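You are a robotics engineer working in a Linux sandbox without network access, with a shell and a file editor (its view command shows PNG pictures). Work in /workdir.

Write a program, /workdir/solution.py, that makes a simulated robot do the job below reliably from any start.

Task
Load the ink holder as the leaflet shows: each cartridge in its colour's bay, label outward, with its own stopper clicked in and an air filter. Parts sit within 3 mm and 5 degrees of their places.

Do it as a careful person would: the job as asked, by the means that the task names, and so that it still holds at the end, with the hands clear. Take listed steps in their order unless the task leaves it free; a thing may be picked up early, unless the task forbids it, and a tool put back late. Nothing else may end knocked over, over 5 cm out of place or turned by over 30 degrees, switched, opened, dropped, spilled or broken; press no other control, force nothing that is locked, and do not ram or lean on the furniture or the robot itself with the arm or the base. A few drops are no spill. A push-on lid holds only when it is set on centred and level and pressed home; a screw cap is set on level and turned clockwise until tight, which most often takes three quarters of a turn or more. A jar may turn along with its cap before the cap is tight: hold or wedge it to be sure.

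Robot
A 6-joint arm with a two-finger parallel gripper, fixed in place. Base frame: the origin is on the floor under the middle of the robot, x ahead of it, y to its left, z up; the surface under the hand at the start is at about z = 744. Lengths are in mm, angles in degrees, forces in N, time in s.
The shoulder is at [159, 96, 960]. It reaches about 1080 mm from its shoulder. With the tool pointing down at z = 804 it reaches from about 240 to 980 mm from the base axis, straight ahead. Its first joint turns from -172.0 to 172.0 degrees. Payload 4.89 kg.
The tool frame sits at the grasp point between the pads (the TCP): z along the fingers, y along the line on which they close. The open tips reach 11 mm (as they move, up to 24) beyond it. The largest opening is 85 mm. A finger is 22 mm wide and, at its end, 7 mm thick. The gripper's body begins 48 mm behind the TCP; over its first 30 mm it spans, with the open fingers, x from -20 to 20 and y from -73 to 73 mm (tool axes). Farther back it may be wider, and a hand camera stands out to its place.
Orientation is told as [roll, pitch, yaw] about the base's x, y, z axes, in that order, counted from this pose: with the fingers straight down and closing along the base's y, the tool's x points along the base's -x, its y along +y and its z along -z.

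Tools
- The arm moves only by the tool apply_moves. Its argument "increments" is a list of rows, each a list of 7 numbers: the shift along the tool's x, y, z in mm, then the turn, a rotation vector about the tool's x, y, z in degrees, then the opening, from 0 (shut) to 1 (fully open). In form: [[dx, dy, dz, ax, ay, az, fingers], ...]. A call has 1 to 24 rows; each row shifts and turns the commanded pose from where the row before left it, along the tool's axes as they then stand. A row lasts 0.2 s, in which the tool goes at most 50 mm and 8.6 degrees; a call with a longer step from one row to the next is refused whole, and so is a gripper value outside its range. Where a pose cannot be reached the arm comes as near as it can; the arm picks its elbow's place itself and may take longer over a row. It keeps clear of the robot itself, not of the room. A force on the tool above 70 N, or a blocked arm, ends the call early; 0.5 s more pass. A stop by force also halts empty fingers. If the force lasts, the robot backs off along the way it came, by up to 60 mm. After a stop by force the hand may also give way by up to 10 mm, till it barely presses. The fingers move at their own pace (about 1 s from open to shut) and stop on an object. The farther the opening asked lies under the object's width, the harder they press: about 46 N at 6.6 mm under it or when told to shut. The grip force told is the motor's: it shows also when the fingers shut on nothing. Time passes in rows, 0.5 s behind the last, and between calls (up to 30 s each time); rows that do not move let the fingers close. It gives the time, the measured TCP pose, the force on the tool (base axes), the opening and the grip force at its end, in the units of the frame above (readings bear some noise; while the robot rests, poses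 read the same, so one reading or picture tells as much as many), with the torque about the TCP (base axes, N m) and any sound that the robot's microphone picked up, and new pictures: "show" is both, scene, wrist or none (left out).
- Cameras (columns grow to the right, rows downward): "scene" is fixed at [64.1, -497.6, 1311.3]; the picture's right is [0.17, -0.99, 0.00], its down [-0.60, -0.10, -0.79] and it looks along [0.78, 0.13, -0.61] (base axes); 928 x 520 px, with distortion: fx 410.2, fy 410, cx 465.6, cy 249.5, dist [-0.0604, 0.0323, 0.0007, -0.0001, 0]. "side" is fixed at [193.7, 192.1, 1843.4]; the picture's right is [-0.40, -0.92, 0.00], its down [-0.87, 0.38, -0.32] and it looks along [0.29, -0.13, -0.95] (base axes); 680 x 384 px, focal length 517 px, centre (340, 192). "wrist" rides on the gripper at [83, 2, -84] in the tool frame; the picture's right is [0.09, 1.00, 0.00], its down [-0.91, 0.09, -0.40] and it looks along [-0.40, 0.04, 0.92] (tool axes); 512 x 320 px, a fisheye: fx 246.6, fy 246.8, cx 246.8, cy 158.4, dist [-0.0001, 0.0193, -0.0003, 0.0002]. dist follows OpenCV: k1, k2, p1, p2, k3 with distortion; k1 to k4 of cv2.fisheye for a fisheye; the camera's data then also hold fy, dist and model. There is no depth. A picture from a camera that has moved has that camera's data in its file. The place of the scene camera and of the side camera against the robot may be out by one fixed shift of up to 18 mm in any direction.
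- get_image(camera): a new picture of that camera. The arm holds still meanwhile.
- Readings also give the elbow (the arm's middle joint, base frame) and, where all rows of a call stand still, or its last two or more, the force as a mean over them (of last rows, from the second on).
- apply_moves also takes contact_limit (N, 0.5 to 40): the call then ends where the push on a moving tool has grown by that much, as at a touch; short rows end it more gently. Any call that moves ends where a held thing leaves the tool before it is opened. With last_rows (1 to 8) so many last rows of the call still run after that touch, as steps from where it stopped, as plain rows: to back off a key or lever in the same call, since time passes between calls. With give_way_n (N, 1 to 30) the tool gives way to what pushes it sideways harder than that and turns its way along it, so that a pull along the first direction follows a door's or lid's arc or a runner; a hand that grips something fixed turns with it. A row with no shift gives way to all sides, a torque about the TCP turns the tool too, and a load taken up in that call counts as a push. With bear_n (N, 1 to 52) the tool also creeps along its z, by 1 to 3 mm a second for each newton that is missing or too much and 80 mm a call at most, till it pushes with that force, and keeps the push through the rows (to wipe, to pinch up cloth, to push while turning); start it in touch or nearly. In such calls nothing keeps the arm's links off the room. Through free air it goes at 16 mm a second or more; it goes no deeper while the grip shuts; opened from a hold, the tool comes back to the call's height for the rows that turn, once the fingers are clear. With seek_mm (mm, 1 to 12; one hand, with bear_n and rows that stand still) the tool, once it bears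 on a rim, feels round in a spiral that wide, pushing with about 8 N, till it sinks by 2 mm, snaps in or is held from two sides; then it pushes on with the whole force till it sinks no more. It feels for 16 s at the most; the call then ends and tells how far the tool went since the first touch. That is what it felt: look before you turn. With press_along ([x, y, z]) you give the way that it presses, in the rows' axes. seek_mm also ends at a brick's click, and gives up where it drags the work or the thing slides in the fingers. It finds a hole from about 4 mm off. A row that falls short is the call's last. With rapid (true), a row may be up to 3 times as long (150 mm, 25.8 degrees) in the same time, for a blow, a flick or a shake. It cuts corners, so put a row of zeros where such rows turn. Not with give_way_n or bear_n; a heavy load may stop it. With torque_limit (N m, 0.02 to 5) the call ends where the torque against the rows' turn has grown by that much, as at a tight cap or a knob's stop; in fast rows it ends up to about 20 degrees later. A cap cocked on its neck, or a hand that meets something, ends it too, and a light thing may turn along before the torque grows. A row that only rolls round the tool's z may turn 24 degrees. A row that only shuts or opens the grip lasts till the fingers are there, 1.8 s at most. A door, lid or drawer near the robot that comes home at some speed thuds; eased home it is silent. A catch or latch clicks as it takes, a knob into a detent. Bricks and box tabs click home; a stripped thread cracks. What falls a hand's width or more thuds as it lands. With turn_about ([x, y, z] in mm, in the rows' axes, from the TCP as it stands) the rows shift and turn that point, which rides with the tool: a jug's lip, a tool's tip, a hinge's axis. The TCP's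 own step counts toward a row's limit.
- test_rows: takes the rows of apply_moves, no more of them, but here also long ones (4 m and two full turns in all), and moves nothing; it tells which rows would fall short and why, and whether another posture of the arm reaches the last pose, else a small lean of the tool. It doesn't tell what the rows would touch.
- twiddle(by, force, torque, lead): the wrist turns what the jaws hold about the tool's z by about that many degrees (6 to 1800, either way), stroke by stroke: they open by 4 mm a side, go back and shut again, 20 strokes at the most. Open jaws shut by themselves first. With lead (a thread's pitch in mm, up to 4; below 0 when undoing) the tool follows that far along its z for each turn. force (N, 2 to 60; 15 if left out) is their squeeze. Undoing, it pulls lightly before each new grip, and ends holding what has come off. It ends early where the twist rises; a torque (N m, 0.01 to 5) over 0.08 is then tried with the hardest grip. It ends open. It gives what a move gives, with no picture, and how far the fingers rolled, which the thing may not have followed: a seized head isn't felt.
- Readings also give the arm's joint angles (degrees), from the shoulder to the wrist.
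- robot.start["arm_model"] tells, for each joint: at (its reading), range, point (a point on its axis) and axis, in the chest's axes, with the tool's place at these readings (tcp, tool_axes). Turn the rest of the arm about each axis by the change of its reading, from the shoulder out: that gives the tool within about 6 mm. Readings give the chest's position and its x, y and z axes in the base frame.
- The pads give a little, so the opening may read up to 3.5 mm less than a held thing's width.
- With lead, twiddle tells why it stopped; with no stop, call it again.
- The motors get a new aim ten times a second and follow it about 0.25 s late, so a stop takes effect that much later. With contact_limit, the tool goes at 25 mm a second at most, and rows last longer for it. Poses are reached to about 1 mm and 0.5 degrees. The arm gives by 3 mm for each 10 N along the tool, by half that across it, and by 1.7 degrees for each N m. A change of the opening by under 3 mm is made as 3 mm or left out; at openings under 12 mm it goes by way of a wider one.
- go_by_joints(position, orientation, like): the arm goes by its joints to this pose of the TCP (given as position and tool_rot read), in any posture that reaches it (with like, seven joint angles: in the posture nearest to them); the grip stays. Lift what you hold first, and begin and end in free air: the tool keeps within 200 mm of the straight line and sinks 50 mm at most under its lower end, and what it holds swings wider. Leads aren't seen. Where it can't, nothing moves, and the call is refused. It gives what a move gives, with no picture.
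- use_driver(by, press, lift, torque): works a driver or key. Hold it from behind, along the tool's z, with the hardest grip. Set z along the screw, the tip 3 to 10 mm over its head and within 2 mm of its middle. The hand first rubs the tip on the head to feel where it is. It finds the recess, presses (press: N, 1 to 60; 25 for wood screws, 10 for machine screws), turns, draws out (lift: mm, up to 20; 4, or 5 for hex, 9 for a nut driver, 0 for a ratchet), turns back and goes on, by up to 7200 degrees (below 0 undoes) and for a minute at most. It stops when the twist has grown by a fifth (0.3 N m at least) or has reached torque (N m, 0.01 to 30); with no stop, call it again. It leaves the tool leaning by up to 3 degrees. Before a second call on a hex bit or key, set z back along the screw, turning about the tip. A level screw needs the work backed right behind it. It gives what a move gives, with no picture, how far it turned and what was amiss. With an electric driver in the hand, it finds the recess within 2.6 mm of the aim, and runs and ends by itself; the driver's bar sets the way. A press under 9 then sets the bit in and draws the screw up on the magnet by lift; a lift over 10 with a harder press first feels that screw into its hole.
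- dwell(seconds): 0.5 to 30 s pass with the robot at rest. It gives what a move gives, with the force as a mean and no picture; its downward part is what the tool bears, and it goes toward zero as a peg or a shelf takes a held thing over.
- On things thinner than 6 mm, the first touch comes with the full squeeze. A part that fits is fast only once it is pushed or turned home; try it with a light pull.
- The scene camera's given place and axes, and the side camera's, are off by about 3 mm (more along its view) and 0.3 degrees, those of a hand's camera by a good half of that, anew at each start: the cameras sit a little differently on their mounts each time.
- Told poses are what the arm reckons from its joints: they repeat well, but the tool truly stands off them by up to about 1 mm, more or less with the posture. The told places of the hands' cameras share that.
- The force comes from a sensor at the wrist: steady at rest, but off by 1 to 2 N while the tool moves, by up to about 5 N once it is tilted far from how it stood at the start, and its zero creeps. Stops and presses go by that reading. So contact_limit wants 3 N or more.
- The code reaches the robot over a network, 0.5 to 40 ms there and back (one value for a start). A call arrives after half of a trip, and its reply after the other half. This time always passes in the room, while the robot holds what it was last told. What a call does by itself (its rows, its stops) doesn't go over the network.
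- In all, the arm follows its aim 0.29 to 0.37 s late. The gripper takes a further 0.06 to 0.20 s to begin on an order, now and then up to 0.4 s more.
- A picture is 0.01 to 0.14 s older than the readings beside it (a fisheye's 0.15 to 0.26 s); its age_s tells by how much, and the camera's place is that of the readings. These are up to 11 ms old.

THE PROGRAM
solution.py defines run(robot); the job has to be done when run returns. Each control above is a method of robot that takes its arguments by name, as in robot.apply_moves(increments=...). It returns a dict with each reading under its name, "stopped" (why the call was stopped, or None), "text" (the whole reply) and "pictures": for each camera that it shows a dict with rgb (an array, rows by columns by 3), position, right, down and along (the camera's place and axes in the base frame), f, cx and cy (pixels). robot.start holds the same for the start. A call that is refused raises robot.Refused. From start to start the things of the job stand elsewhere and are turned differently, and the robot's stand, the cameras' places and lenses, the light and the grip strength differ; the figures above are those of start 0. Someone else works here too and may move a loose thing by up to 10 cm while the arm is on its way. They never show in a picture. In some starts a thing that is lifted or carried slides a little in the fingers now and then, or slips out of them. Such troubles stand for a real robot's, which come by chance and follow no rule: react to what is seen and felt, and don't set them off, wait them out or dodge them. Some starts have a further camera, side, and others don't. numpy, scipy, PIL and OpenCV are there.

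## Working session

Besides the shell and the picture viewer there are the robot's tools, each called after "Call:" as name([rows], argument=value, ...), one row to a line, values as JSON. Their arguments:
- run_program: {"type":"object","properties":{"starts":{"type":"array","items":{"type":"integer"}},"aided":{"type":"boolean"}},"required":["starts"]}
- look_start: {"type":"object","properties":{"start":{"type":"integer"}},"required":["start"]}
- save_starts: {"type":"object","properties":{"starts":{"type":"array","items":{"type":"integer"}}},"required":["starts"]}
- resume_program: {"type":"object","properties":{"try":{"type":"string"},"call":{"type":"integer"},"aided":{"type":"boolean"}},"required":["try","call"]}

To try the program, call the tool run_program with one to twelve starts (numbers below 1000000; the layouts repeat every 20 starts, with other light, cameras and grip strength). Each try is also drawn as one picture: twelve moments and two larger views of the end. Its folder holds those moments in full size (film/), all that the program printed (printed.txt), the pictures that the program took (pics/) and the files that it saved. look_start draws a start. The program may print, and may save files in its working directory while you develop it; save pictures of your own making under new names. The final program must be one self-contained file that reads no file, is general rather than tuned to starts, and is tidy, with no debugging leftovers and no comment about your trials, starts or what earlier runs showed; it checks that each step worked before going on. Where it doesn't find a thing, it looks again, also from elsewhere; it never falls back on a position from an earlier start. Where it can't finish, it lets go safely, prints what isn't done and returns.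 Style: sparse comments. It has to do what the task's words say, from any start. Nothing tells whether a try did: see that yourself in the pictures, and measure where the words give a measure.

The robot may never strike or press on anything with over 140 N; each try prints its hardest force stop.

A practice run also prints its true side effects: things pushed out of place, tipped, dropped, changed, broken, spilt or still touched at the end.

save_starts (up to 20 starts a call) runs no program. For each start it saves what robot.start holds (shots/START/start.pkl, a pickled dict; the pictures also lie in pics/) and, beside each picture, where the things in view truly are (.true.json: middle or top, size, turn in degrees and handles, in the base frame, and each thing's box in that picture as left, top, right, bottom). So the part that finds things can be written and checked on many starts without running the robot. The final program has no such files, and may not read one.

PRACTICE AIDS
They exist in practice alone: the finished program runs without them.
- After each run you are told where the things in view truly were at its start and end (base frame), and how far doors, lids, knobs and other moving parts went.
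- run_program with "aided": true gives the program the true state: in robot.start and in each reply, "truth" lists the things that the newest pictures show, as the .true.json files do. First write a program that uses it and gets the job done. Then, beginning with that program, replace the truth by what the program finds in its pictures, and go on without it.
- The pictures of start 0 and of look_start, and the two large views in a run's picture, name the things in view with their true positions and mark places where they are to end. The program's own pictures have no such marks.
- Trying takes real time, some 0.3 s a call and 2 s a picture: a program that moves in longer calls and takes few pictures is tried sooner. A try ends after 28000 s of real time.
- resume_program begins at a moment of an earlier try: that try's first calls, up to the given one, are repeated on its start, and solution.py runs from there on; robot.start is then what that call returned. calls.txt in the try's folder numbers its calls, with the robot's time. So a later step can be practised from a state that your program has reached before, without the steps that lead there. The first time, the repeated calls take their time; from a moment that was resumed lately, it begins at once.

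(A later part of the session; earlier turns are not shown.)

```bash
cd /workdir && wc -l src/*.py && cat mk.sh lg.sh ed.py
```

```text
  156 src/a_geom.py
  159 src/b_arm.py
   61 src/c_edges.py
   65 src/d_holder.py
  130 src/e_cartridge.py
  180 src/f_small.py
  195 src/g_room.py
  214 src/h_plan.py
  134 src/j_hand.py
  174 src/k_eyes.py
  173 src/m_job.py
   32 src/w_dbg.py
   28 src/x_close.py
   39 src/x_collect.py
   67 src/x_exp.py
   18 src/x_run.py
 1825 total
#!/bin/bash
# ./mk.sh -> debug build; ./mk.sh final -> clean build; ./mk.sh x_foo -> debug build + experiment
cd /workdir
if [ "$1" = final ]; then cat src/[a-v]_*.py | grep -v '#DBG' > solution.py
elif [ -n "$1" ]; then cat src/[a-w]_*.py src/$1.py > solution.py
else cat src/[a-w]_*.py > solution.py; fi
python -m py_compile solution.py
#!/bin/bash
# condensed log: ./lg.sh RUN [pattern]
for d in /workdir/runs/$1_start*; do echo "== $(basename $d)"; grep -E "${2:-Setback|Gave|STOP|TEXT|False|END|Not done|Traceback|Error|fish|seek}" $d/printed.txt | cut -c1-${3:-170}; done
def sub(path, *pairs):
    path='/workdir/src/'+path+'.py'; s=open(path).read()
    for a,b in zip(pairs[::2],pairs[1::2]):
        assert s.count(a)==1,(path,s.count(a),a[:80]); s=s.replace(a,b)
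    open(path,'w').write(s)
def span(path, a, b, new):
    """replace from marker a up to (not including) marker b (None = end)"""
    path='/workdir/src/'+path+'.py'; s=open(path).read(); assert s.count(a)==1,(path,s.count(a),a); i=s.index(a); j=len(s) if b is None else s.index(b,i+1)
    open(path,'w').write(s[:i]+new+s[j:])
```

```bash
cd /workdir && cat src/a_geom.py src/b_arm.py
```

```text
"""Loads the ink holder as the leaflet shows: cartridges, then air filters, then stoppers."""
import functools
import itertools

import cv2
import numpy as np
from scipy import ndimage
from scipy.optimize import linear_sum_assignment
from scipy.spatial.transform import Rotation

UP = np.array([0.0, 0.0, 1.0])
DOWNWARD = np.diag([-1.0, 1.0, -1.0])

# In the leaflet's order, which is also that of the bays from left to right; see tones() for the figures.
TONES = {"black": (-0.62, 0.0, -0.03), "cyan": (-0.3, -0.6, -0.33), "magenta": (-0.3, 1.0, -0.5),
         "yellow": (-0.3, 0.14, 1.1), "orange": (-0.33, 0.68, 0.8), "grey": (-0.21, 0.0, -0.05)}
COLOURS = list(TONES)

# Holder frame: origin on the table under its middle, x to its back, y to the left.
HOLDER = np.array([91.0, 290.0, 45.7])
BAY = np.array([57.3, 29.2])
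BAY_X = 6.0
BAY_Y = 47.0 * (2.5 - np.arange(6))
BAY_FLOOR = 12.0
TAB = np.array([19.0, 28.4])
TAB_X = -36.2
BENCH = (-262, -620), (300, 590)

# Cartridge frame: origin in the middle of its top, label towards -x.
CARTRIDGE = np.array([56.0, 28.0, 95.0])
CAP = 14.0
SEATED_Z = BAY_FLOOR + CARTRIDGE[2]
PORT_X = {"stopper": -14.5, "filter": 14.5}
PORT_RADIUS = {"stopper": 4.35, "filter": 3.6}


class Setback(Exception):
    """A step did not work out."""


def turn(axis, degrees):
    return Rotation.from_euler(axis, degrees, degrees=True).as_matrix()


def from_rotvec(degrees):
    return cv2.Rodrigues(np.radians(np.asarray(degrees, float)))[0]


def to_rotvec(matrix):
    return Rotation.from_matrix(matrix).as_rotvec(degrees=True)


def unit(v):
    v = np.asarray(v, float)
    return v / (np.linalg.norm(v, axis=-1, keepdims=True) + 1e-12)


def length(v):
    return np.linalg.norm(v, axis=-1)


def heading(v):
    return float(np.degrees(np.arctan2(v[1], v[0])))


def wrap(degrees):
    return (degrees + 180.0) % 360.0 - 180.0


def angle_between(a, b):
    return float(np.degrees(np.arccos(np.clip(unit(a) @ unit(b), -1, 1))))


def lattice(*axes):
    return np.stack(np.meshgrid(*axes, indexing="ij"), -1).reshape(-1, len(axes)).astype(float)


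class Pose:
    def __init__(self, p=(0, 0, 0), R=np.eye(3)):
        self.p, self.R = np.array(p, float), np.array(R, float)

    def __call__(self, points):
        return np.asarray(points, float) @ self.R.T + self.p

    def __matmul__(self, other):
        return Pose(self(other.p), self.R @ other.R)

    def local(self, points):
        return (np.asarray(points, float) - self.p) @ self.R

    def inverse(self):
        return Pose(-self.p @ self.R, self.R.T)

    def shifted(self, by):
        return Pose(self.p + by, self.R)

    def at_height(self, z):
        return Pose([self.p[0], self.p[1], z], self.R)


class View:
    """A picture of the hand's fisheye camera, with the camera's pose."""

    def __init__(self, picture, tool, mount, opening):
        self.rgb = picture["rgb"].astype(np.float32)
        self.tool, self.opening = tool, opening
        self.pose = tool @ mount
        self.focal = np.array([picture["f"], picture["fy"]])
        self.centre = np.array([picture["cx"], picture["cy"]]) - 0.5
        self.dist = picture["dist"]
        self.covered = np.zeros(self.rgb.shape[:2], np.uint8)
        for low, high in finger_boxes(opening):
            self.cover(tool(lattice(*np.linspace(low, high, 3).T)))

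    def stretch(self, angle):
        k, square = self.dist, angle * angle
        return 1 + square * (k[0] + square * (k[1] + square * (k[2] + square * k[3])))

    def project(self, points):
        q = self.pose.local(points)
        across = np.hypot(q[..., 0], q[..., 1]) + 1e-9
        angle = np.arctan2(across, q[..., 2])
        return q[..., :2] * (angle * self.stretch(angle) / across)[..., None] * self.focal + self.centre

    def ray(self, pixels):
        m = (np.asarray(pixels, float) - self.centre) / self.focal
        angle = bent = length(m) + 1e-9
        for _ in range(6):
            angle = bent / self.stretch(angle)
        q = np.concatenate([m * (np.sin(angle) / bent)[..., None], np.cos(angle)[..., None]], -1)
        return q @ self.pose.R.T

    def on_plane(self, pixels, z):
        ray = self.ray(pixels)
        return self.pose.p + ray * ((z - self.pose.p[2]) / np.minimum(ray[..., 2], -0.02))[..., None]

    def inside(self, pixels, margin=3):
        size = np.array(self.rgb.shape[1::-1])
        framed = np.all((pixels > margin) & (pixels < size - 1 - margin), -1)
        return framed & (length((pixels - self.centre) / self.focal) < 1.0)

    def cover(self, points):
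        hull = cv2.convexHull(np.round(self.project(points)).astype(np.int32))
        cv2.fillConvexPoly(self.covered, hull, 1)
        cv2.polylines(self.covered, [hull], True, 1, 4)

    def shows(self, pixels):
        return self.inside(pixels) & (sample(self.covered, pixels) == 0)


def sample(image, pixels):
    flat = np.asarray(pixels, np.float32).reshape(-1, 2)
    count = len(flat)
    flat = np.pad(flat, ((0, -count % 512), (0, 0))).reshape(-1, 512, 2)
    out = cv2.remap(image, flat, None, cv2.INTER_LINEAR, borderMode=cv2.BORDER_REPLICATE)
    return out.reshape(-1, *image.shape[2:])[:count].reshape(np.shape(pixels)[:-1] + image.shape[2:])


FULL_OPENING = 85.0


def tip_reach(opening):
    """How far the fingertips stand beyond the TCP at this opening."""
    return float(np.sqrt(57.5 ** 2 - (opening / 2 - 5.5) ** 2) - 33.0)


def tool_axes(yaw, lean=0.0):
    """Fingers down and the camera behind them, as seen along yaw; lean swings the tips ahead."""
    return turn("z", yaw) @ turn("y", -lean) @ DOWNWARD


def swing_and_yaw(R):
    across = np.cross(-UP, R[:, 2])
    swing = unit(across) * angle_between(-UP, R[:, 2])
    return swing, heading(-from_rotvec(-swing) @ R[:, 0])


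def finger_boxes(opening):
    """Corners (low, high) of boxes round the fingers' parts, in the tool frame."""
    tip, half = tip_reach(opening), opening / 2
    one = np.array([
        [[-11, half, tip - 37.5], [11, half + 7, tip]],
        [[-8, half + 7, tip - 38], [8, half + 14.2, tip - 5.6]],
        [[-15, half, tip - 60], [15, half + 14, tip - 35]],
        [[-14, half + 14, tip - 60], [14, min(half + 42, 74), tip - 40]],
        [[-20, min(half, 8), -92], [20, min(half + 20, 50), tip - 54]],
        [[-14, 30, -92], [14, 74, -45]],
    ])
    return np.concatenate([one, np.sort(one * [1, -1, 1], axis=1)])


class Kinematics:
    def __init__(self, start, base):
        model = start["arm_model"]
        chest = base @ Pose(start["chest position"], np.array(start["chest axes"]).T)
        self.used = [i for i, axis in enumerate(model["axis"]) if length(axis) > 0.5]
        self.at = np.array(model["at"])[self.used]
        self.limits = np.array(model["range"])[self.used]
        self.points = chest(np.array(model["point"])[self.used])
        self.axes = unit(np.array(model["axis"])[self.used]) @ chest.R.T
        self.tool = chest @ Pose(model["tcp"], np.array(model["tool_axes"]).T)

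    def forward(self, joints):
        frame, points, axes = Pose(), [], []
        for point, axis, change in zip(self.points, self.axes, joints - self.at):
            points.append(frame(point))
            axes.append(frame.R @ axis)
            R = from_rotvec(axis * change)
            frame = frame @ Pose(point - R @ point, R)
        return frame @ self.tool, np.array(points), np.array(axes)

    def bearing(self, point):
        """The first joint's angle with the tool pointing down at this point."""
        def aim(p):
            offset = (p - self.points[0])[:2]
            return heading(offset) - np.degrees(np.arcsin(min(1.0, 127.0 / length(offset))))
        return self.at[0] + aim(point) - aim(self.tool.p)

    def solve(self, pose, margin=3.0):
        """Joint angles for a pose in the starting posture, or None if it is out of reach."""
        first = self.bearing(pose([0, 0, -240]))
        joints = np.array([first, 20, 100, 120, 90, wrap(first - swing_and_yaw(pose.R)[1])])
        for _ in range(25):
            tool, points, axes = self.forward(joints)
            error = np.r_[(pose.p - tool.p) / 300, np.radians(to_rotvec(pose.R @ tool.R.T))]
            if length(error) < 1e-3:
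                joints[-1] = wrap(joints[-1])
                free = np.all((joints > self.limits[:, 0] + margin) & (joints < self.limits[:, 1] - margin))
                return joints if free and joints[2] > 14 else None
            J = np.vstack([np.cross(axes, tool.p - points).T / 300, axes.T])
            step = np.degrees(np.linalg.solve(J.T @ J + 1e-4 * np.eye(6), J.T @ error))
            joints = joints + step * min(1.0, 25 / np.abs(step).max())
        return None


class Arm:
    """Moves in absolute poses and keeps track of the pose that the robot was last told."""

    def __init__(self, robot):
        self.robot = robot
        self.base, self.heard = Pose(), []
        self.kinematics = Kinematics(robot.start, self.base)
        self.note(robot.start)
        self.aim, self.trust = self.tool, 1
        self.asked = FULL_OPENING
        picture = robot.start["pictures"]["wrist"]
        axes = np.array([picture["right"], picture["down"], picture["along"]]).T
        self.mount = self.tool.inverse() @ Pose(picture["position"], Rotation.from_matrix(axes).as_matrix())

    def work_in(self, frame):
        """From now on poses are given in this frame."""
        self.base, self.aim = frame.inverse() @ self.base, frame.inverse() @ self.aim
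        self.kinematics = Kinematics(self.robot.start, self.base)
        self.note(self.reply)

    def note(self, reply):
        self.reply = reply
        self.heard += [line for line in reply["text"].splitlines() if line.startswith("heard")]
        dbg_note(self, reply) #DBG
        self.tool = self.base @ Pose(reply["position"], turn("xyz", reply["tool_rot"]) @ DOWNWARD)
        self.joints = np.array(reply["joint angles"])[self.kinematics.used]
        self.width = reply["gripper_width"]
        self.force = self.base.R @ reply.get("mean force", reply["contact_force"])

    def send(self, poses, **options):
        """Runs through the poses, one a row. False if it was stopped on the way."""
        for first in range(0, len(poses), 24):
            rows = []
            for pose in poses[first:first + 24]:
                step = self.aim.inverse() @ pose
                rows.append([float(v) for v in (*step.p, *to_rotvec(step.R), self.asked / FULL_OPENING)])
                self.aim = pose
            self.note(self.robot.apply_moves(increments=rows, **options))
            astray = length(self.tool.p - self.aim.p) > 3 or length(to_rotvec(self.tool.R @ self.aim.R.T)) > 1.5
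            self.trust = 1 if self.reply["stopped"] or astray or "bear_n" in options else min(self.trust + 1, 6)
            give = self.tool.R @ (self.force @ self.tool.R * [0.15, 0.15, 0.3])
            measured = self.tool.p - (give if length(self.force) > 6 else 0)
            self.aim = Pose(self.aim.p + (measured - self.aim.p) / self.trust,
                            from_rotvec(to_rotvec(self.tool.R @ self.aim.R.T) / self.trust) @ self.aim.R)
            if self.reply["stopped"]:
                return False
        return True

    def between(self, a, b, step, by_joints=False):
        """Poses along a straight line; by_joints makes a wide turn go the way round that the joints allow."""
        spin = to_rotvec(b.R @ a.R.T)
        u, v = (self.kinematics.solve(pose, -5) if by_joints else None for pose in (a, b))
        direct = u is None or v is None or (length(spin) < 15 and abs(v[-1] - u[-1]) < 180)
        count = int(max(length(b.p - a.p) / step, length(spin) / 8)) + 1
        while True:
            poses = [Pose(a.p + t * (b.p - a.p),
                          from_rotvec(t * spin) @ a.R if direct else self.kinematics.forward(u + t * (v - u))[0].R)
                     for t in np.linspace(0, 1, count + 1)]
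            if all(length(to_rotvec(p.R.T @ q.R)) < 8.2 for p, q in zip(poses, poses[1:])):
                return poses[1:]
            count += 1

    def move(self, *targets, step=40.0, **options):
        poses = [pose for a, b in zip((self.aim, *targets), targets) for pose in self.between(a, b, step)]
        return self.send(poses + poses[-1:], **options)

    def rest(self):
        """Holds still for a moment and gives the force."""
        self.send([self.aim] * 2)
        return self.force

    def jaws(self, opening):
        self.asked = float(np.clip(opening, 0, FULL_OPENING))
        self.send([self.aim] * 3)
        return self.width

    def look(self):
        self.send([self.aim] * 2, show="wrist")
        dbg_view(self) #DBG
        return View(self.reply["pictures"]["wrist"], self.tool, self.mount, self.width)
```

```bash
cd /workdir && cat src/g_room.py src/h_plan.py
```

```text
def spot_outline(views, edges, z, low, high, yaws):
    """The place, with its middle between two corners, where a level outline best meets the pictures' edges."""
    size = int(length(edges[:, 0]).max() / 2) + 2
    xs, ys = (np.arange(low[k] - 2 * size, high[k] + 2 * size, 2.0) for k in (0, 1))
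    layers, known = [], []
    for view in views:
        image, shown = plan_view(view, tones(view.rgb), Pose(z * UP), xs, ys)
        layers.append(np.minimum(length(np.concatenate(np.gradient(image, axis=(0, 1)), -1)), 0.06))
        known.append(shown & steep(view, xs, ys, z))
    strength = np.float32(consensus(layers, known, 0.4))
    matches = []
    for yaw in yaws:
        pattern = np.zeros((2 * size + 1,) * 2, np.float32)
        i, j = (np.round(edges[:, 0] @ turn("z", yaw).T / 2).astype(int) + size).T[:2]
        pattern[i, j] = 1
        pattern = cv2.GaussianBlur(pattern, (0, 0), 1) - cv2.GaussianBlur(pattern, (0, 0), 4) / 2
        score = cv2.matchTemplate(strength, pattern, cv2.TM_CCORR)
        i, j = np.unravel_index(score.argmax(), score.shape)
        matches.append((score[i, j] / len(edges), Pose([xs[i + size], ys[j + size], z], turn("z", yaw))))
    return max(matches, key=lambda match: match[0])


BOARD = np.array([194.0, 144.0, 21.5])
WALL_Y = 590.0


class Box:
    def __init__(self, low, high, frame=Pose()):
        self.frame = frame @ Pose(np.add(low, high) / 2)
        self.half = np.abs(np.subtract(high, low)) / 2
        self.top = self.frame.p[2] + np.abs(self.frame.R[2]) @ self.half

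    def distance(self, points):
        beyond = np.abs(self.frame.local(points)) - self.half
        return length(np.maximum(beyond, 0)) + np.minimum(beyond.max(-1), 0)

    def entry(self, starts, ends):
        """The share of each line that lies before the box; 1 where it misses."""
        start = self.frame.local(starts)
        way = self.frame.local(ends) - start + 1e-9
        middle, half = -start / way, self.half / np.abs(way)
        first, last = np.maximum((middle - half).max(-1), 0), np.minimum((middle + half).min(-1), 1)
        return np.where(first < last, first, 1.0)

    def surface(self, spacing):
        points = lattice(*(np.linspace(-h, h, int(2 * h / spacing) + 2) for h in self.half))
        return self.frame(points[np.any(np.abs(points) > self.half - 1e-6, 1)])


def fixtures():
    """The holder, the printer that it is piped to and the wall at the bench's end."""
    x, y, z = HOLDER / [2, 2, 1]
    sides = np.r_[y, (BAY_Y[:, None] + [BAY[1] / 2, -BAY[1] / 2]).ravel(), -y].reshape(-1, 2)
    return [Box([-x, a, 0], [x, b, z]) for a, b in sides] + [
        Box([-x, -y, 0], [BAY_X - BAY[0] / 2, y, z]), Box([BAY_X + BAY[0] / 2, -y, 0], [x, y, z]),
        Box([-x, -y, 0], [x, y, BAY_FLOOR]), Box([-7, -y - 24, 0], [19, y + 24, 5]),
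        Box([194, -425, 0], [450, -45, 147]), Box([180, -352, 0], [194, -119, 30]),
        Box([-900, WALL_Y - 10, 0], [900, 900, 900])]


def find_furnishings(views):
    """Boxes round the wooden board and the leaning leaflet."""
    edges = outline(rectangle([0, 0, 0], BOARD), 4)
    _, board = spot_outline(views, edges, BOARD[2], (-150, -450), (120, -180), np.arange(-90, 90, 2))
    near = sorted(views, key=lambda view: length(view.pose.p - board.p))[:5]
    board, share = fit_edges(near, board, edges, 0, (4, 2, 2), LEVEL)
    foot = outline([[0, -200, 0], [0, 200, 0]], 4, closed=False)
    _, leaflet = spot_outline(views, foot, 4, (100, 120), (300, 350), np.arange(-25, 25))
    log('board', board.p, heading(board.R[:, 0]), share, 'leaflet', leaflet.p) #DBG
    found = [Box([0, -220, 0], [20, 220, 310], leaflet @ Pose(R=turn("y", 22)))]
    return found + [Box(-BOARD / [2, 2, 1], BOARD * [0.5, 0.5, 0], board)] * int(share > 0.4)


def hand_points(opening, camera):
    parts = [Box(low, high).surface(4 if k % 6 < 2 else 10) for k, (low, high) in enumerate(finger_boxes(opening))]
    parts += [Box(low, high).surface(14) for low, high in (
        ([-20, -45, -100], [20, 45, -48]), ([-36, -36, -290], [36, 36, -90]),
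        ([-55, -20, -118], [-32, 20, -78]), (camera + [-22, -20, -35], camera + [28, 20, 8]))]
    return np.concatenate(parts)


def clearance(points, boxes, enough=15.0):
    middle = points.mean(0)
    radius = length(points - middle).max()
    return min([box.distance(points).min() for box in boxes if box.distance(middle) < radius + enough] + [enough])


def hidden(eye, points, boxes):
    return np.any([box.entry(eye, points) < 1 for box in boxes] + [points[..., 2] < -99], 0)


def floor_under(points, boxes):
    return points[..., 2] * (1 - np.min([box.entry(points, points * [1, 1, 0]) for box in boxes], 0))


class Room:
    """Knows what stands where, and finds poses and ways for the arm that keep clear of it."""
    XS, YS = np.arange(-600, 500, 5.0), np.arange(-900, 900, 5.0)
    BALL = unit([v for v in lattice(*[[-1, 0, 1]] * 3) if v.any()])

    def __init__(self, arm):
        self.arm, self.fixed, self.things = arm, fixtures(), []

    def boxes(self, without=None):
        return self.fixed + [box for thing in self.things if thing is not without for box in thing.boxes()]

    @functools.lru_cache(maxsize=None)
    def hand(self, opening):
        return hand_points(opening, self.arm.mount.p)

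    def links(self, tool):
        """Points round the wrist and the forearm's end, or None where the arm cannot take the pose."""
        joints = self.arm.kinematics.solve(tool)
        if joints is None:
            return None
        _, _, elbow, forearm, wrist, _ = self.arm.kinematics.forward(joints)[1]
        middles = np.array([0.3 * elbow + 0.7 * forearm, forearm, wrist, tool([0, 0, -242])])
        return (middles[:, None] + 60 * self.BALL).reshape(-1, 3)

    def reaches(self, tool, boxes):
        """Whether the arm can take this pose and rise from it."""
        links = self.links(tool)
        return (links is not None and links[:, 2].min() > 30 and clearance(links, boxes) > 5
                and self.arm.kinematics.solve(tool.at_height(max(tool.p[2] + 30, 130))) is not None)

    def within_reach(self, tool):
        inward = unit((self.arm.kinematics.points[0] - tool.p) * [1, 1, 0])
        nearer = (tool.shifted(by * inward) for by in range(0, 400, 10))
        return next((pose for pose in nearer if self.arm.kinematics.solve(pose) is not None), None)

    def ceiling(self, boxes):
        """For each place, the height from which on it is safe to pass."""
        heights = np.full((len(self.XS), len(self.YS)), 32.0)
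        for box in (box for box in boxes if box.top < 500):
            reach = np.abs(box.frame.R) @ box.half
            i, j = (np.flatnonzero(abs(axis - box.frame.p[k]) <= reach[k]) for k, axis in enumerate((self.XS, self.YS)))
            tops = floor_under(lattice(self.XS[i], self.YS[j], [500]), [box]).reshape(len(i), len(j))
            heights[np.ix_(i, j)] = np.maximum(heights[np.ix_(i, j)], tops)
        return np.where(self.YS < WALL_Y - 5, ndimage.maximum_filter(heights, 7) + 12, 500)

    def route(self, start, end, body, boxes, low):
        """Poses that take a body of tool points from over the start to over the end, if need be round tall things."""
        ceiling = self.ceiling(boxes)

        def shortfall(points):
            i, j = (np.clip((points[..., k] - axis[0]) / 5 + 0.5, 0, len(axis) - 1).astype(int) for k, axis in enumerate((self.XS, self.YS)))
            return (ceiling[i, j] - points[..., 2]).max(-1)

        turns = np.array([pose.R for pose in [start, *self.arm.between(start, end, 15, by_joints=True)]])
        bodies = body[np.unique(np.round(body / [8, 8, 2]), axis=0, return_index=True)[1]] @ turns.swapaxes(1, 2)
        detours = np.r_[np.zeros((1, 2)), circle(0, 90, 8)[:, 0, :2]]
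        options = []
        for out, back in itertools.product(detours, detours):
            corners = np.array([start.p[:2], start.p[:2] + out, end.p[:2] + back, end.p[:2]])
            run = np.r_[0, np.cumsum(length(np.diff(corners, axis=0)) + 1e-6)]
            shares = np.linspace(0, 1, max(len(turns), int(run[-1] / 15) + 2))
            places = np.stack([*(np.interp(shares * run[-1], run, column) for column in corners.T), 0 * shares], 1)
            stage = np.round(shares * (len(turns) - 1)).astype(int)
            heights = np.maximum(shortfall(bodies[stage] + places[:, None]), 0 if low else np.interp(shares, [0, 1], [start.p[2], end.p[2]]))
            cost = heights.max() + run[-1] * (0.15 + 0.01 * low * (heights.mean() - heights.min()))
            options.append((cost, [Pose(*pose) for pose in zip(places, turns[stage])], heights))
            if not low and heights.max() < 450:
                break
        _, poses, heights = min(options, key=lambda option: option[0])
        for k, pose in enumerate(poses):
            links = self.links(pose.at_height(heights[k])) if pose.R[2, 2] > -0.9 else None
            heights[k] += 0 if links is None else np.clip(shortfall(links), 0, 150)
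        heights[0], heights[-1] = max(heights[0], start.p[2]), max(heights[-1], end.p[2])
        apart = np.abs(np.arange(len(poses))[:, None] - np.arange(len(poses)))
        heights = (heights - 18 * np.maximum(apart - 1, 0)).max(1)
        return [pose.at_height(z) for pose, z in zip(poses, heights)]

    def vantage(self, place, without, earlier, slants=(30, 18, 6)):
        """A pose from which the camera sees a place from near by, and otherwise than in the earlier views."""
        boxes = self.boxes()
        near = [box for box in self.boxes(without) if box.distance(place) < 150]
        ring = np.array([point for point in circle(place, 8, 8)[:, 0] if clearance(point[None], near) > 0] + [place])
        options = []
        for side, slant, farther in lattice(np.arange(-150, 181, 30), slants, [0, 40, 90, 150]):
            way = turn("yz", [-slant, side]) @ UP
            eye = place + way * (165 + farther)
            alike = sum(max(0, 42 - angle_between(way, view.pose.p - place)) ** 2 / 8 for view in earlier)
            options.append((farther - slant + 0.1 * abs(side) + alike + 300 * hidden(eye, ring, near).mean(), eye))
        for _, eye in sorted(options, key=lambda option: option[0]):
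            for yaw, lean in lattice([0, 45, -45, 90, -90, 135, -135], [0, -20, 20]):
                R = tool_axes(yaw, lean)
                tool = Pose(eye - R @ self.arm.mount.p, R)
                x, y, _ = unit((tool @ self.arm.mount).local(place))
                if abs(x) < 0.52 and -0.33 < y < 0.08:
                    hand = tool(self.hand(FULL_OPENING))
                    if hand[:, 2].min() > 44 and clearance(hand, boxes) > 12 and self.reaches(tool, boxes):
                        return tool
        return None


class Thing:
    """A cartridge, stopper or filter; its z axis points up once it is in its place."""

    def __init__(self, kind, pose, tone=None, tries=0):
        self.kind, self.pose, self.tone = kind, pose, tone
        self.colour, self.done, self.tries = None, False, tries
        if kind == "cartridge":
            self.blocks = [(-CARTRIDGE / [2, 2, 1], CARTRIDGE * [0.5, 0.5, 0])]
            self.points = Box(*self.blocks[0]).surface(7)
        else:
            pieces = SHAPES[kind].pieces
            self.blocks = [([-piece[0, 1], -piece[0, 1], piece[0, 0]], [piece[0, 1], piece[0, 1], piece[-1, 0]]) for piece in pieces]
            rings = np.concatenate([np.linspace(a, b, 4) for piece in pieces for a, b in zip(piece, piece[1:])])
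            self.points = np.concatenate([circle(z * UP, radius, 24)[:, 0] for z, radius in rings])

    @property
    def tilt(self):
        return angle_between(self.pose.R[:, 2], UP)

    def boxes(self):
        return [Box(low, high, self.pose) for low, high in self.blocks]


def along_axis(middle, axis):
    return Pose(middle, turn("yz", [angle_between(axis, UP), heading(axis)]))


class Grasp:
    """The pads closed on a point of a thing, which lies across and deep on them by so much."""

    def __init__(self, thing, R, point, across, deep, square):
        self.square = square
        on_pads = (thing.pose(thing.points) - point) @ R + [across, 0, -deep]
        inset = np.minimum(11 - abs(on_pads[:, 0]), -on_pads[:, 2])
        y = on_pads[inset > min(-1.5, inset.max() - 0.1), 1]
        self.width = round(2 * np.ptp(y)) / 2
        self.tool = Pose(point - R @ [across, -(y.min() + y.max()) / 2, tip_reach(self.width) - deep], R)
        self.in_hand = self.tool.inverse() @ thing.pose
        self.opening = None
        if thing.kind == "cartridge":
            self.hold = 4 - 0.01 * self.width - 0.03 * abs(deep - 30)
        elif square:
            line = self.in_hand(np.outer(np.linspace(-1, 1, 7) * SHAPES[thing.kind].half, UP))
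            self.hold = np.clip(np.minimum(11 - abs(line[:, 0]), tip_reach(self.width) - line[:, 2]), 0, 4.5).mean()
        else:
            self.hold = min(4, *(inset[abs(on_pads[:, 1] - side) < 0.7].max() for side in (y.min(), y.max())))

    def lean_for(self, tilt=0.0):
        """The lean of the hand at which the thing's axis has this tilt."""
        x, _, z = self.in_hand.R[:, 2]
        return wrap(180 - heading([z, -x]) + tilt)

    def overhang(self, thing, R):
        """How far the thing hangs below the fingers when the tool has these axes."""
        corners = lattice([-11, 11], [0], [tip_reach(self.width)])
        return (corners @ R[2]).min() - (self.in_hand(thing.points) @ R[2]).min()

    def tool_for(self, origin, R):
        return Pose(origin - R @ self.in_hand.p, R)


def deepest(point, R, across, floor):
    """How deep a point may lie on the pads before their corners meet the floor."""
    return (point[2] - floor - 0.2 - across * R[2, 0] - 11 * abs(R[2, 0])) / -R[2, 2]


def square_grasps(thing, floor):
    """Grasps that close square to the thing's axis, so that its pose in the hand is known."""
    axis, upright = thing.pose.R[:, 2], abs(thing.pose.R[2, 2]) > 0.97
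    if thing.kind == "cartridge":
        closings = [way for way in thing.pose.R.T[:2] if abs(way[2]) < 0.72]
        points = thing.pose([[0, 0, 0 if axis[2] > 0 else -CARTRIDGE[2]]] if upright else [[0, 0, -z] for z in (20, 35, 50, 70)])
        leans, places = np.arange(-45, 46, 15), lattice([0], [30, 18] if upright else [10])
    elif upright:
        closings, points = circle(0, 1, 24)[:12, 0], [thing.pose.p]
        leans, places = np.arange(-40, 41, 20), lattice([-6, -3, 0, 3, 6], [2, 3.7])
    else:
        closings, points = [unit(np.cross(axis, UP))], [thing.pose.p]
        leans, places = [0, *np.outer([1, -1], [6, 12, 18, 21, 25, 30, 36, 42, 48, 55]).ravel()], lattice(np.arange(-6, 7), [1, 2.5, 4, 8])
    for way, sign, lean in itertools.product(closings, (1, -1), leans):
        down = unit(way * way[2] - UP)
        R = np.stack([np.cross(sign * way, down), sign * way, down], 1) @ turn("y", -lean)
        for point in points:
            for across, deep in {(across, min(deep, deepest(point, R, across, floor))) for across, deep in places}:
                yield Grasp(thing, R, point, across, deep, True)


def rough_grasps(thing, floor):
    """Grasps from any side, good enough to fetch a small part out of a tight place."""
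    points = thing.pose(thing.points)
    middle = (points.min(0) + points.max(0)) / 2
    for yaw, lean in lattice(np.arange(-180, 180, 7.5), [0, 12, 25]):
        R = tool_axes(yaw, lean)
        for across in (-7.5, -6, -4.5, -3, 0, 3, 4.5, 6, 7.5):
            for deep in (deepest(middle, R, across, floor), middle[2] - points[:, 2].max() + 6):
                yield Grasp(thing, R, middle, across, deep, False)


class Planner:
    """Chooses grasps, and the poses at which a held thing goes into its place or onto the bench."""

    def __init__(self, room):
        self.room = room

    def best(self, thing, rated, usable):
        """The grasp that is best by its rating and the room it has, among the usable ones."""
        boxes, chosen, record, reached = self.room.boxes(thing), None, -np.inf, {}
        for rating, grasp in sorted(rated, key=lambda pair: -pair[0]):
            if rating + 1.8 <= record + 0.05:
                break
            key = grasp.tool.R.tobytes()
            if key not in reached:
                reached[key] = self.room.reaches(grasp.tool, boxes)
            options = []
            for gap in (4, 8, 14) if reached[key] else ():
                spare = self.spare(grasp, gap, boxes)
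                if spare < 0.7:
                    break
                options.append((rating + 0.1 * min(gap, 10) + 0.2 * spare, grasp.width + gap))
            if options and max(options)[0] > record and usable(grasp):
                chosen, (record, grasp.opening) = grasp, max(options)
        return chosen

    def spare(self, grasp, gap, boxes):
        """The room round the hand with its fingers opened by a gap; its bulky parts are given more."""
        hand = grasp.tool(self.room.hand(min(grasp.width + gap, FULL_OPENING)))
        bulky = length(hand - grasp.tool.p) > 50
        spare = clearance(hand[~bulky], boxes, 4) if hand[:, 2].min() > -1 else 0
        return spare if spare <= 0 else min(spare, clearance(hand[bulky], boxes, 8) - 4, hand[bulky, 2].min() - 4)

    @staticmethod
    def rating(grasp):
        swing, yaw = swing_and_yaw(grasp.tool.R)
        return grasp.hold - (length(swing) / 55) ** 2 - 0.002 * abs(yaw) - 0.02 * abs(grasp.in_hand.p[0])

    def grasp_to_insert(self, thing, floor, goal):
        rated = []
        for grasp in square_grasps(thing, floor):
            lean = grasp.lean_for()
            entry = grasp.overhang(thing, tool_axes(0, lean))
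            if thing.kind == "cartridge":
                rated += [(self.rating(grasp), grasp)] * int(thing.tilt < 6 and abs(lean) < 20)
            elif abs(lean) < 73 and entry > 0.55 * SHAPES[thing.kind].stem and grasp.hold > 2:
                fully = min(entry / SHAPES[thing.kind].stem, 1.05)
                rated.append((self.rating(grasp) + 2 * fully + (fully > 1.04 and grasp.hold > 2.5), grasp))
        return self.best(thing, rated, lambda grasp: self.insertion(thing, grasp, goal))

    def grasp_to_shift(self, thing, floor):
        rated = []
        for grasp in square_grasps(thing, floor):
            rests = self.rests(thing, grasp) if grasp.hold > 1.2 else []
            rated += [(self.rating(grasp) - cost, grasp) for cost, _ in rests[:1]]

        def usable(grasp):
            return self.setting(thing, grasp)
        chosen = self.best(thing, rated, usable)
        if chosen or thing.kind == "cartridge":
            return chosen
        askew = [(abs(grasp.in_hand.R[1, 2]), grasp) for grasp in rough_grasps(thing, floor) if grasp.hold > 0.7]
        return self.best(thing, [(self.rating(grasp) - 4 * s * np.sqrt(abs(1 - s * s)), grasp) for s, grasp in askew], usable)

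    def insertion(self, thing, grasp, goal):
        """The tool's pose with the thing in its place, or None if the hand has no room there."""
        lean, boxes = grasp.lean_for(), self.room.boxes(thing)
        if thing.kind == "cartridge":
            yaws = [-heading(tool_axes(0, lean) @ grasp.in_hand.R[:, 0])]
        else:
            yaws = np.array([0, -35, 35, -20, 20, -50, 50, -90, 90, -135, 135, 180]) + 180 * (lean < -30)
        for yaw in yaws:
            tool = grasp.tool_for(goal, tool_axes(yaw, lean))
            hand = tool(self.room.hand(grasp.width + 6))
            lift = UP * max(0, SEATED_Z + 2.5 - hand[:, 2].min()) * (thing.kind != "cartridge")
            if clearance(hand + lift, boxes) > (0.3 if thing.kind == "cartridge" else 2) and all(
                    self.room.reaches(Pose(tool.p + lift, turn("z", spare) @ tool.R), boxes) for spare in (-4, 4)):
                return tool
        return None

    @staticmethod
    def rests(thing, grasp):
        """Leans of the hand at which the thing can be let go on the bench, each with a cost, the best first."""
        if not grasp.square:
            return [(0, heading([-grasp.tool.R[2, 2], -grasp.tool.R[2, 0]]))]
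        tilts = {"cartridge": {0: 0, 90: 3}, "stopper": {90: 0, 105: 0.3, 118: 0.8}, "filter": {90: 0, 75: 0.3, 100: 0.5}}
        options = []
        for (tilt, cost), sign in itertools.product([*tilts[thing.kind].items(), (thing.tilt, 6)], (1, -1)):
            lean = grasp.lean_for(sign * tilt)
            drop = max(0, 1 - grasp.overhang(thing, tool_axes(0, lean))) if abs(lean) < 56 else np.inf
            if drop < 4:
                options.append((cost + 0.3 * drop + (lean / 55) ** 2, lean))
        return sorted(options)

    def free_spots(self, thing):
        spots = lattice([-115, -140, 120], np.arange(-250, 401, 25), [10])
        room = np.min([box.distance(spots) for box in self.room.boxes(thing)], 0)
        worth = np.minimum(room, 70) - 0.03 * length(spots - thing.pose.p) - 20 * (spots[:, 0] > 0)
        return spots[np.argsort(-worth)[:8]]

    def setting(self, thing, grasp):
        """The tool's pose with the thing set down on a free spot, where it cannot roll off the bench's front."""
        boxes = self.room.boxes(thing)
        for (_, lean), spot in itertools.product(self.rests(thing, grasp)[:2], self.free_spots(thing)):
            axis = tool_axes(0, lean) @ grasp.in_hand.R[:, 2]
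            ahead = -axis if abs(axis[2]) < 0.9 else tool_axes(0, lean) @ grasp.in_hand.R[:, 0]
            for yaw in np.array([0, 30, -30, 180, 150, -150, 90, -90]) - heading(ahead):
                R = tool_axes(yaw, lean)
                points = grasp.in_hand(thing.points) @ R.T
                height = max(0, 1 - grasp.overhang(thing, R)) - points[:, 2].min()
                tool = Pose(spot - points.mean(0), R).at_height(height)
                hand = tool(self.room.hand(grasp.width + 12))
                if hand[:, 2].min() > 0.5 and clearance(hand, boxes) > 6 and self.room.reaches(tool, boxes):
                    return tool
        return None
```

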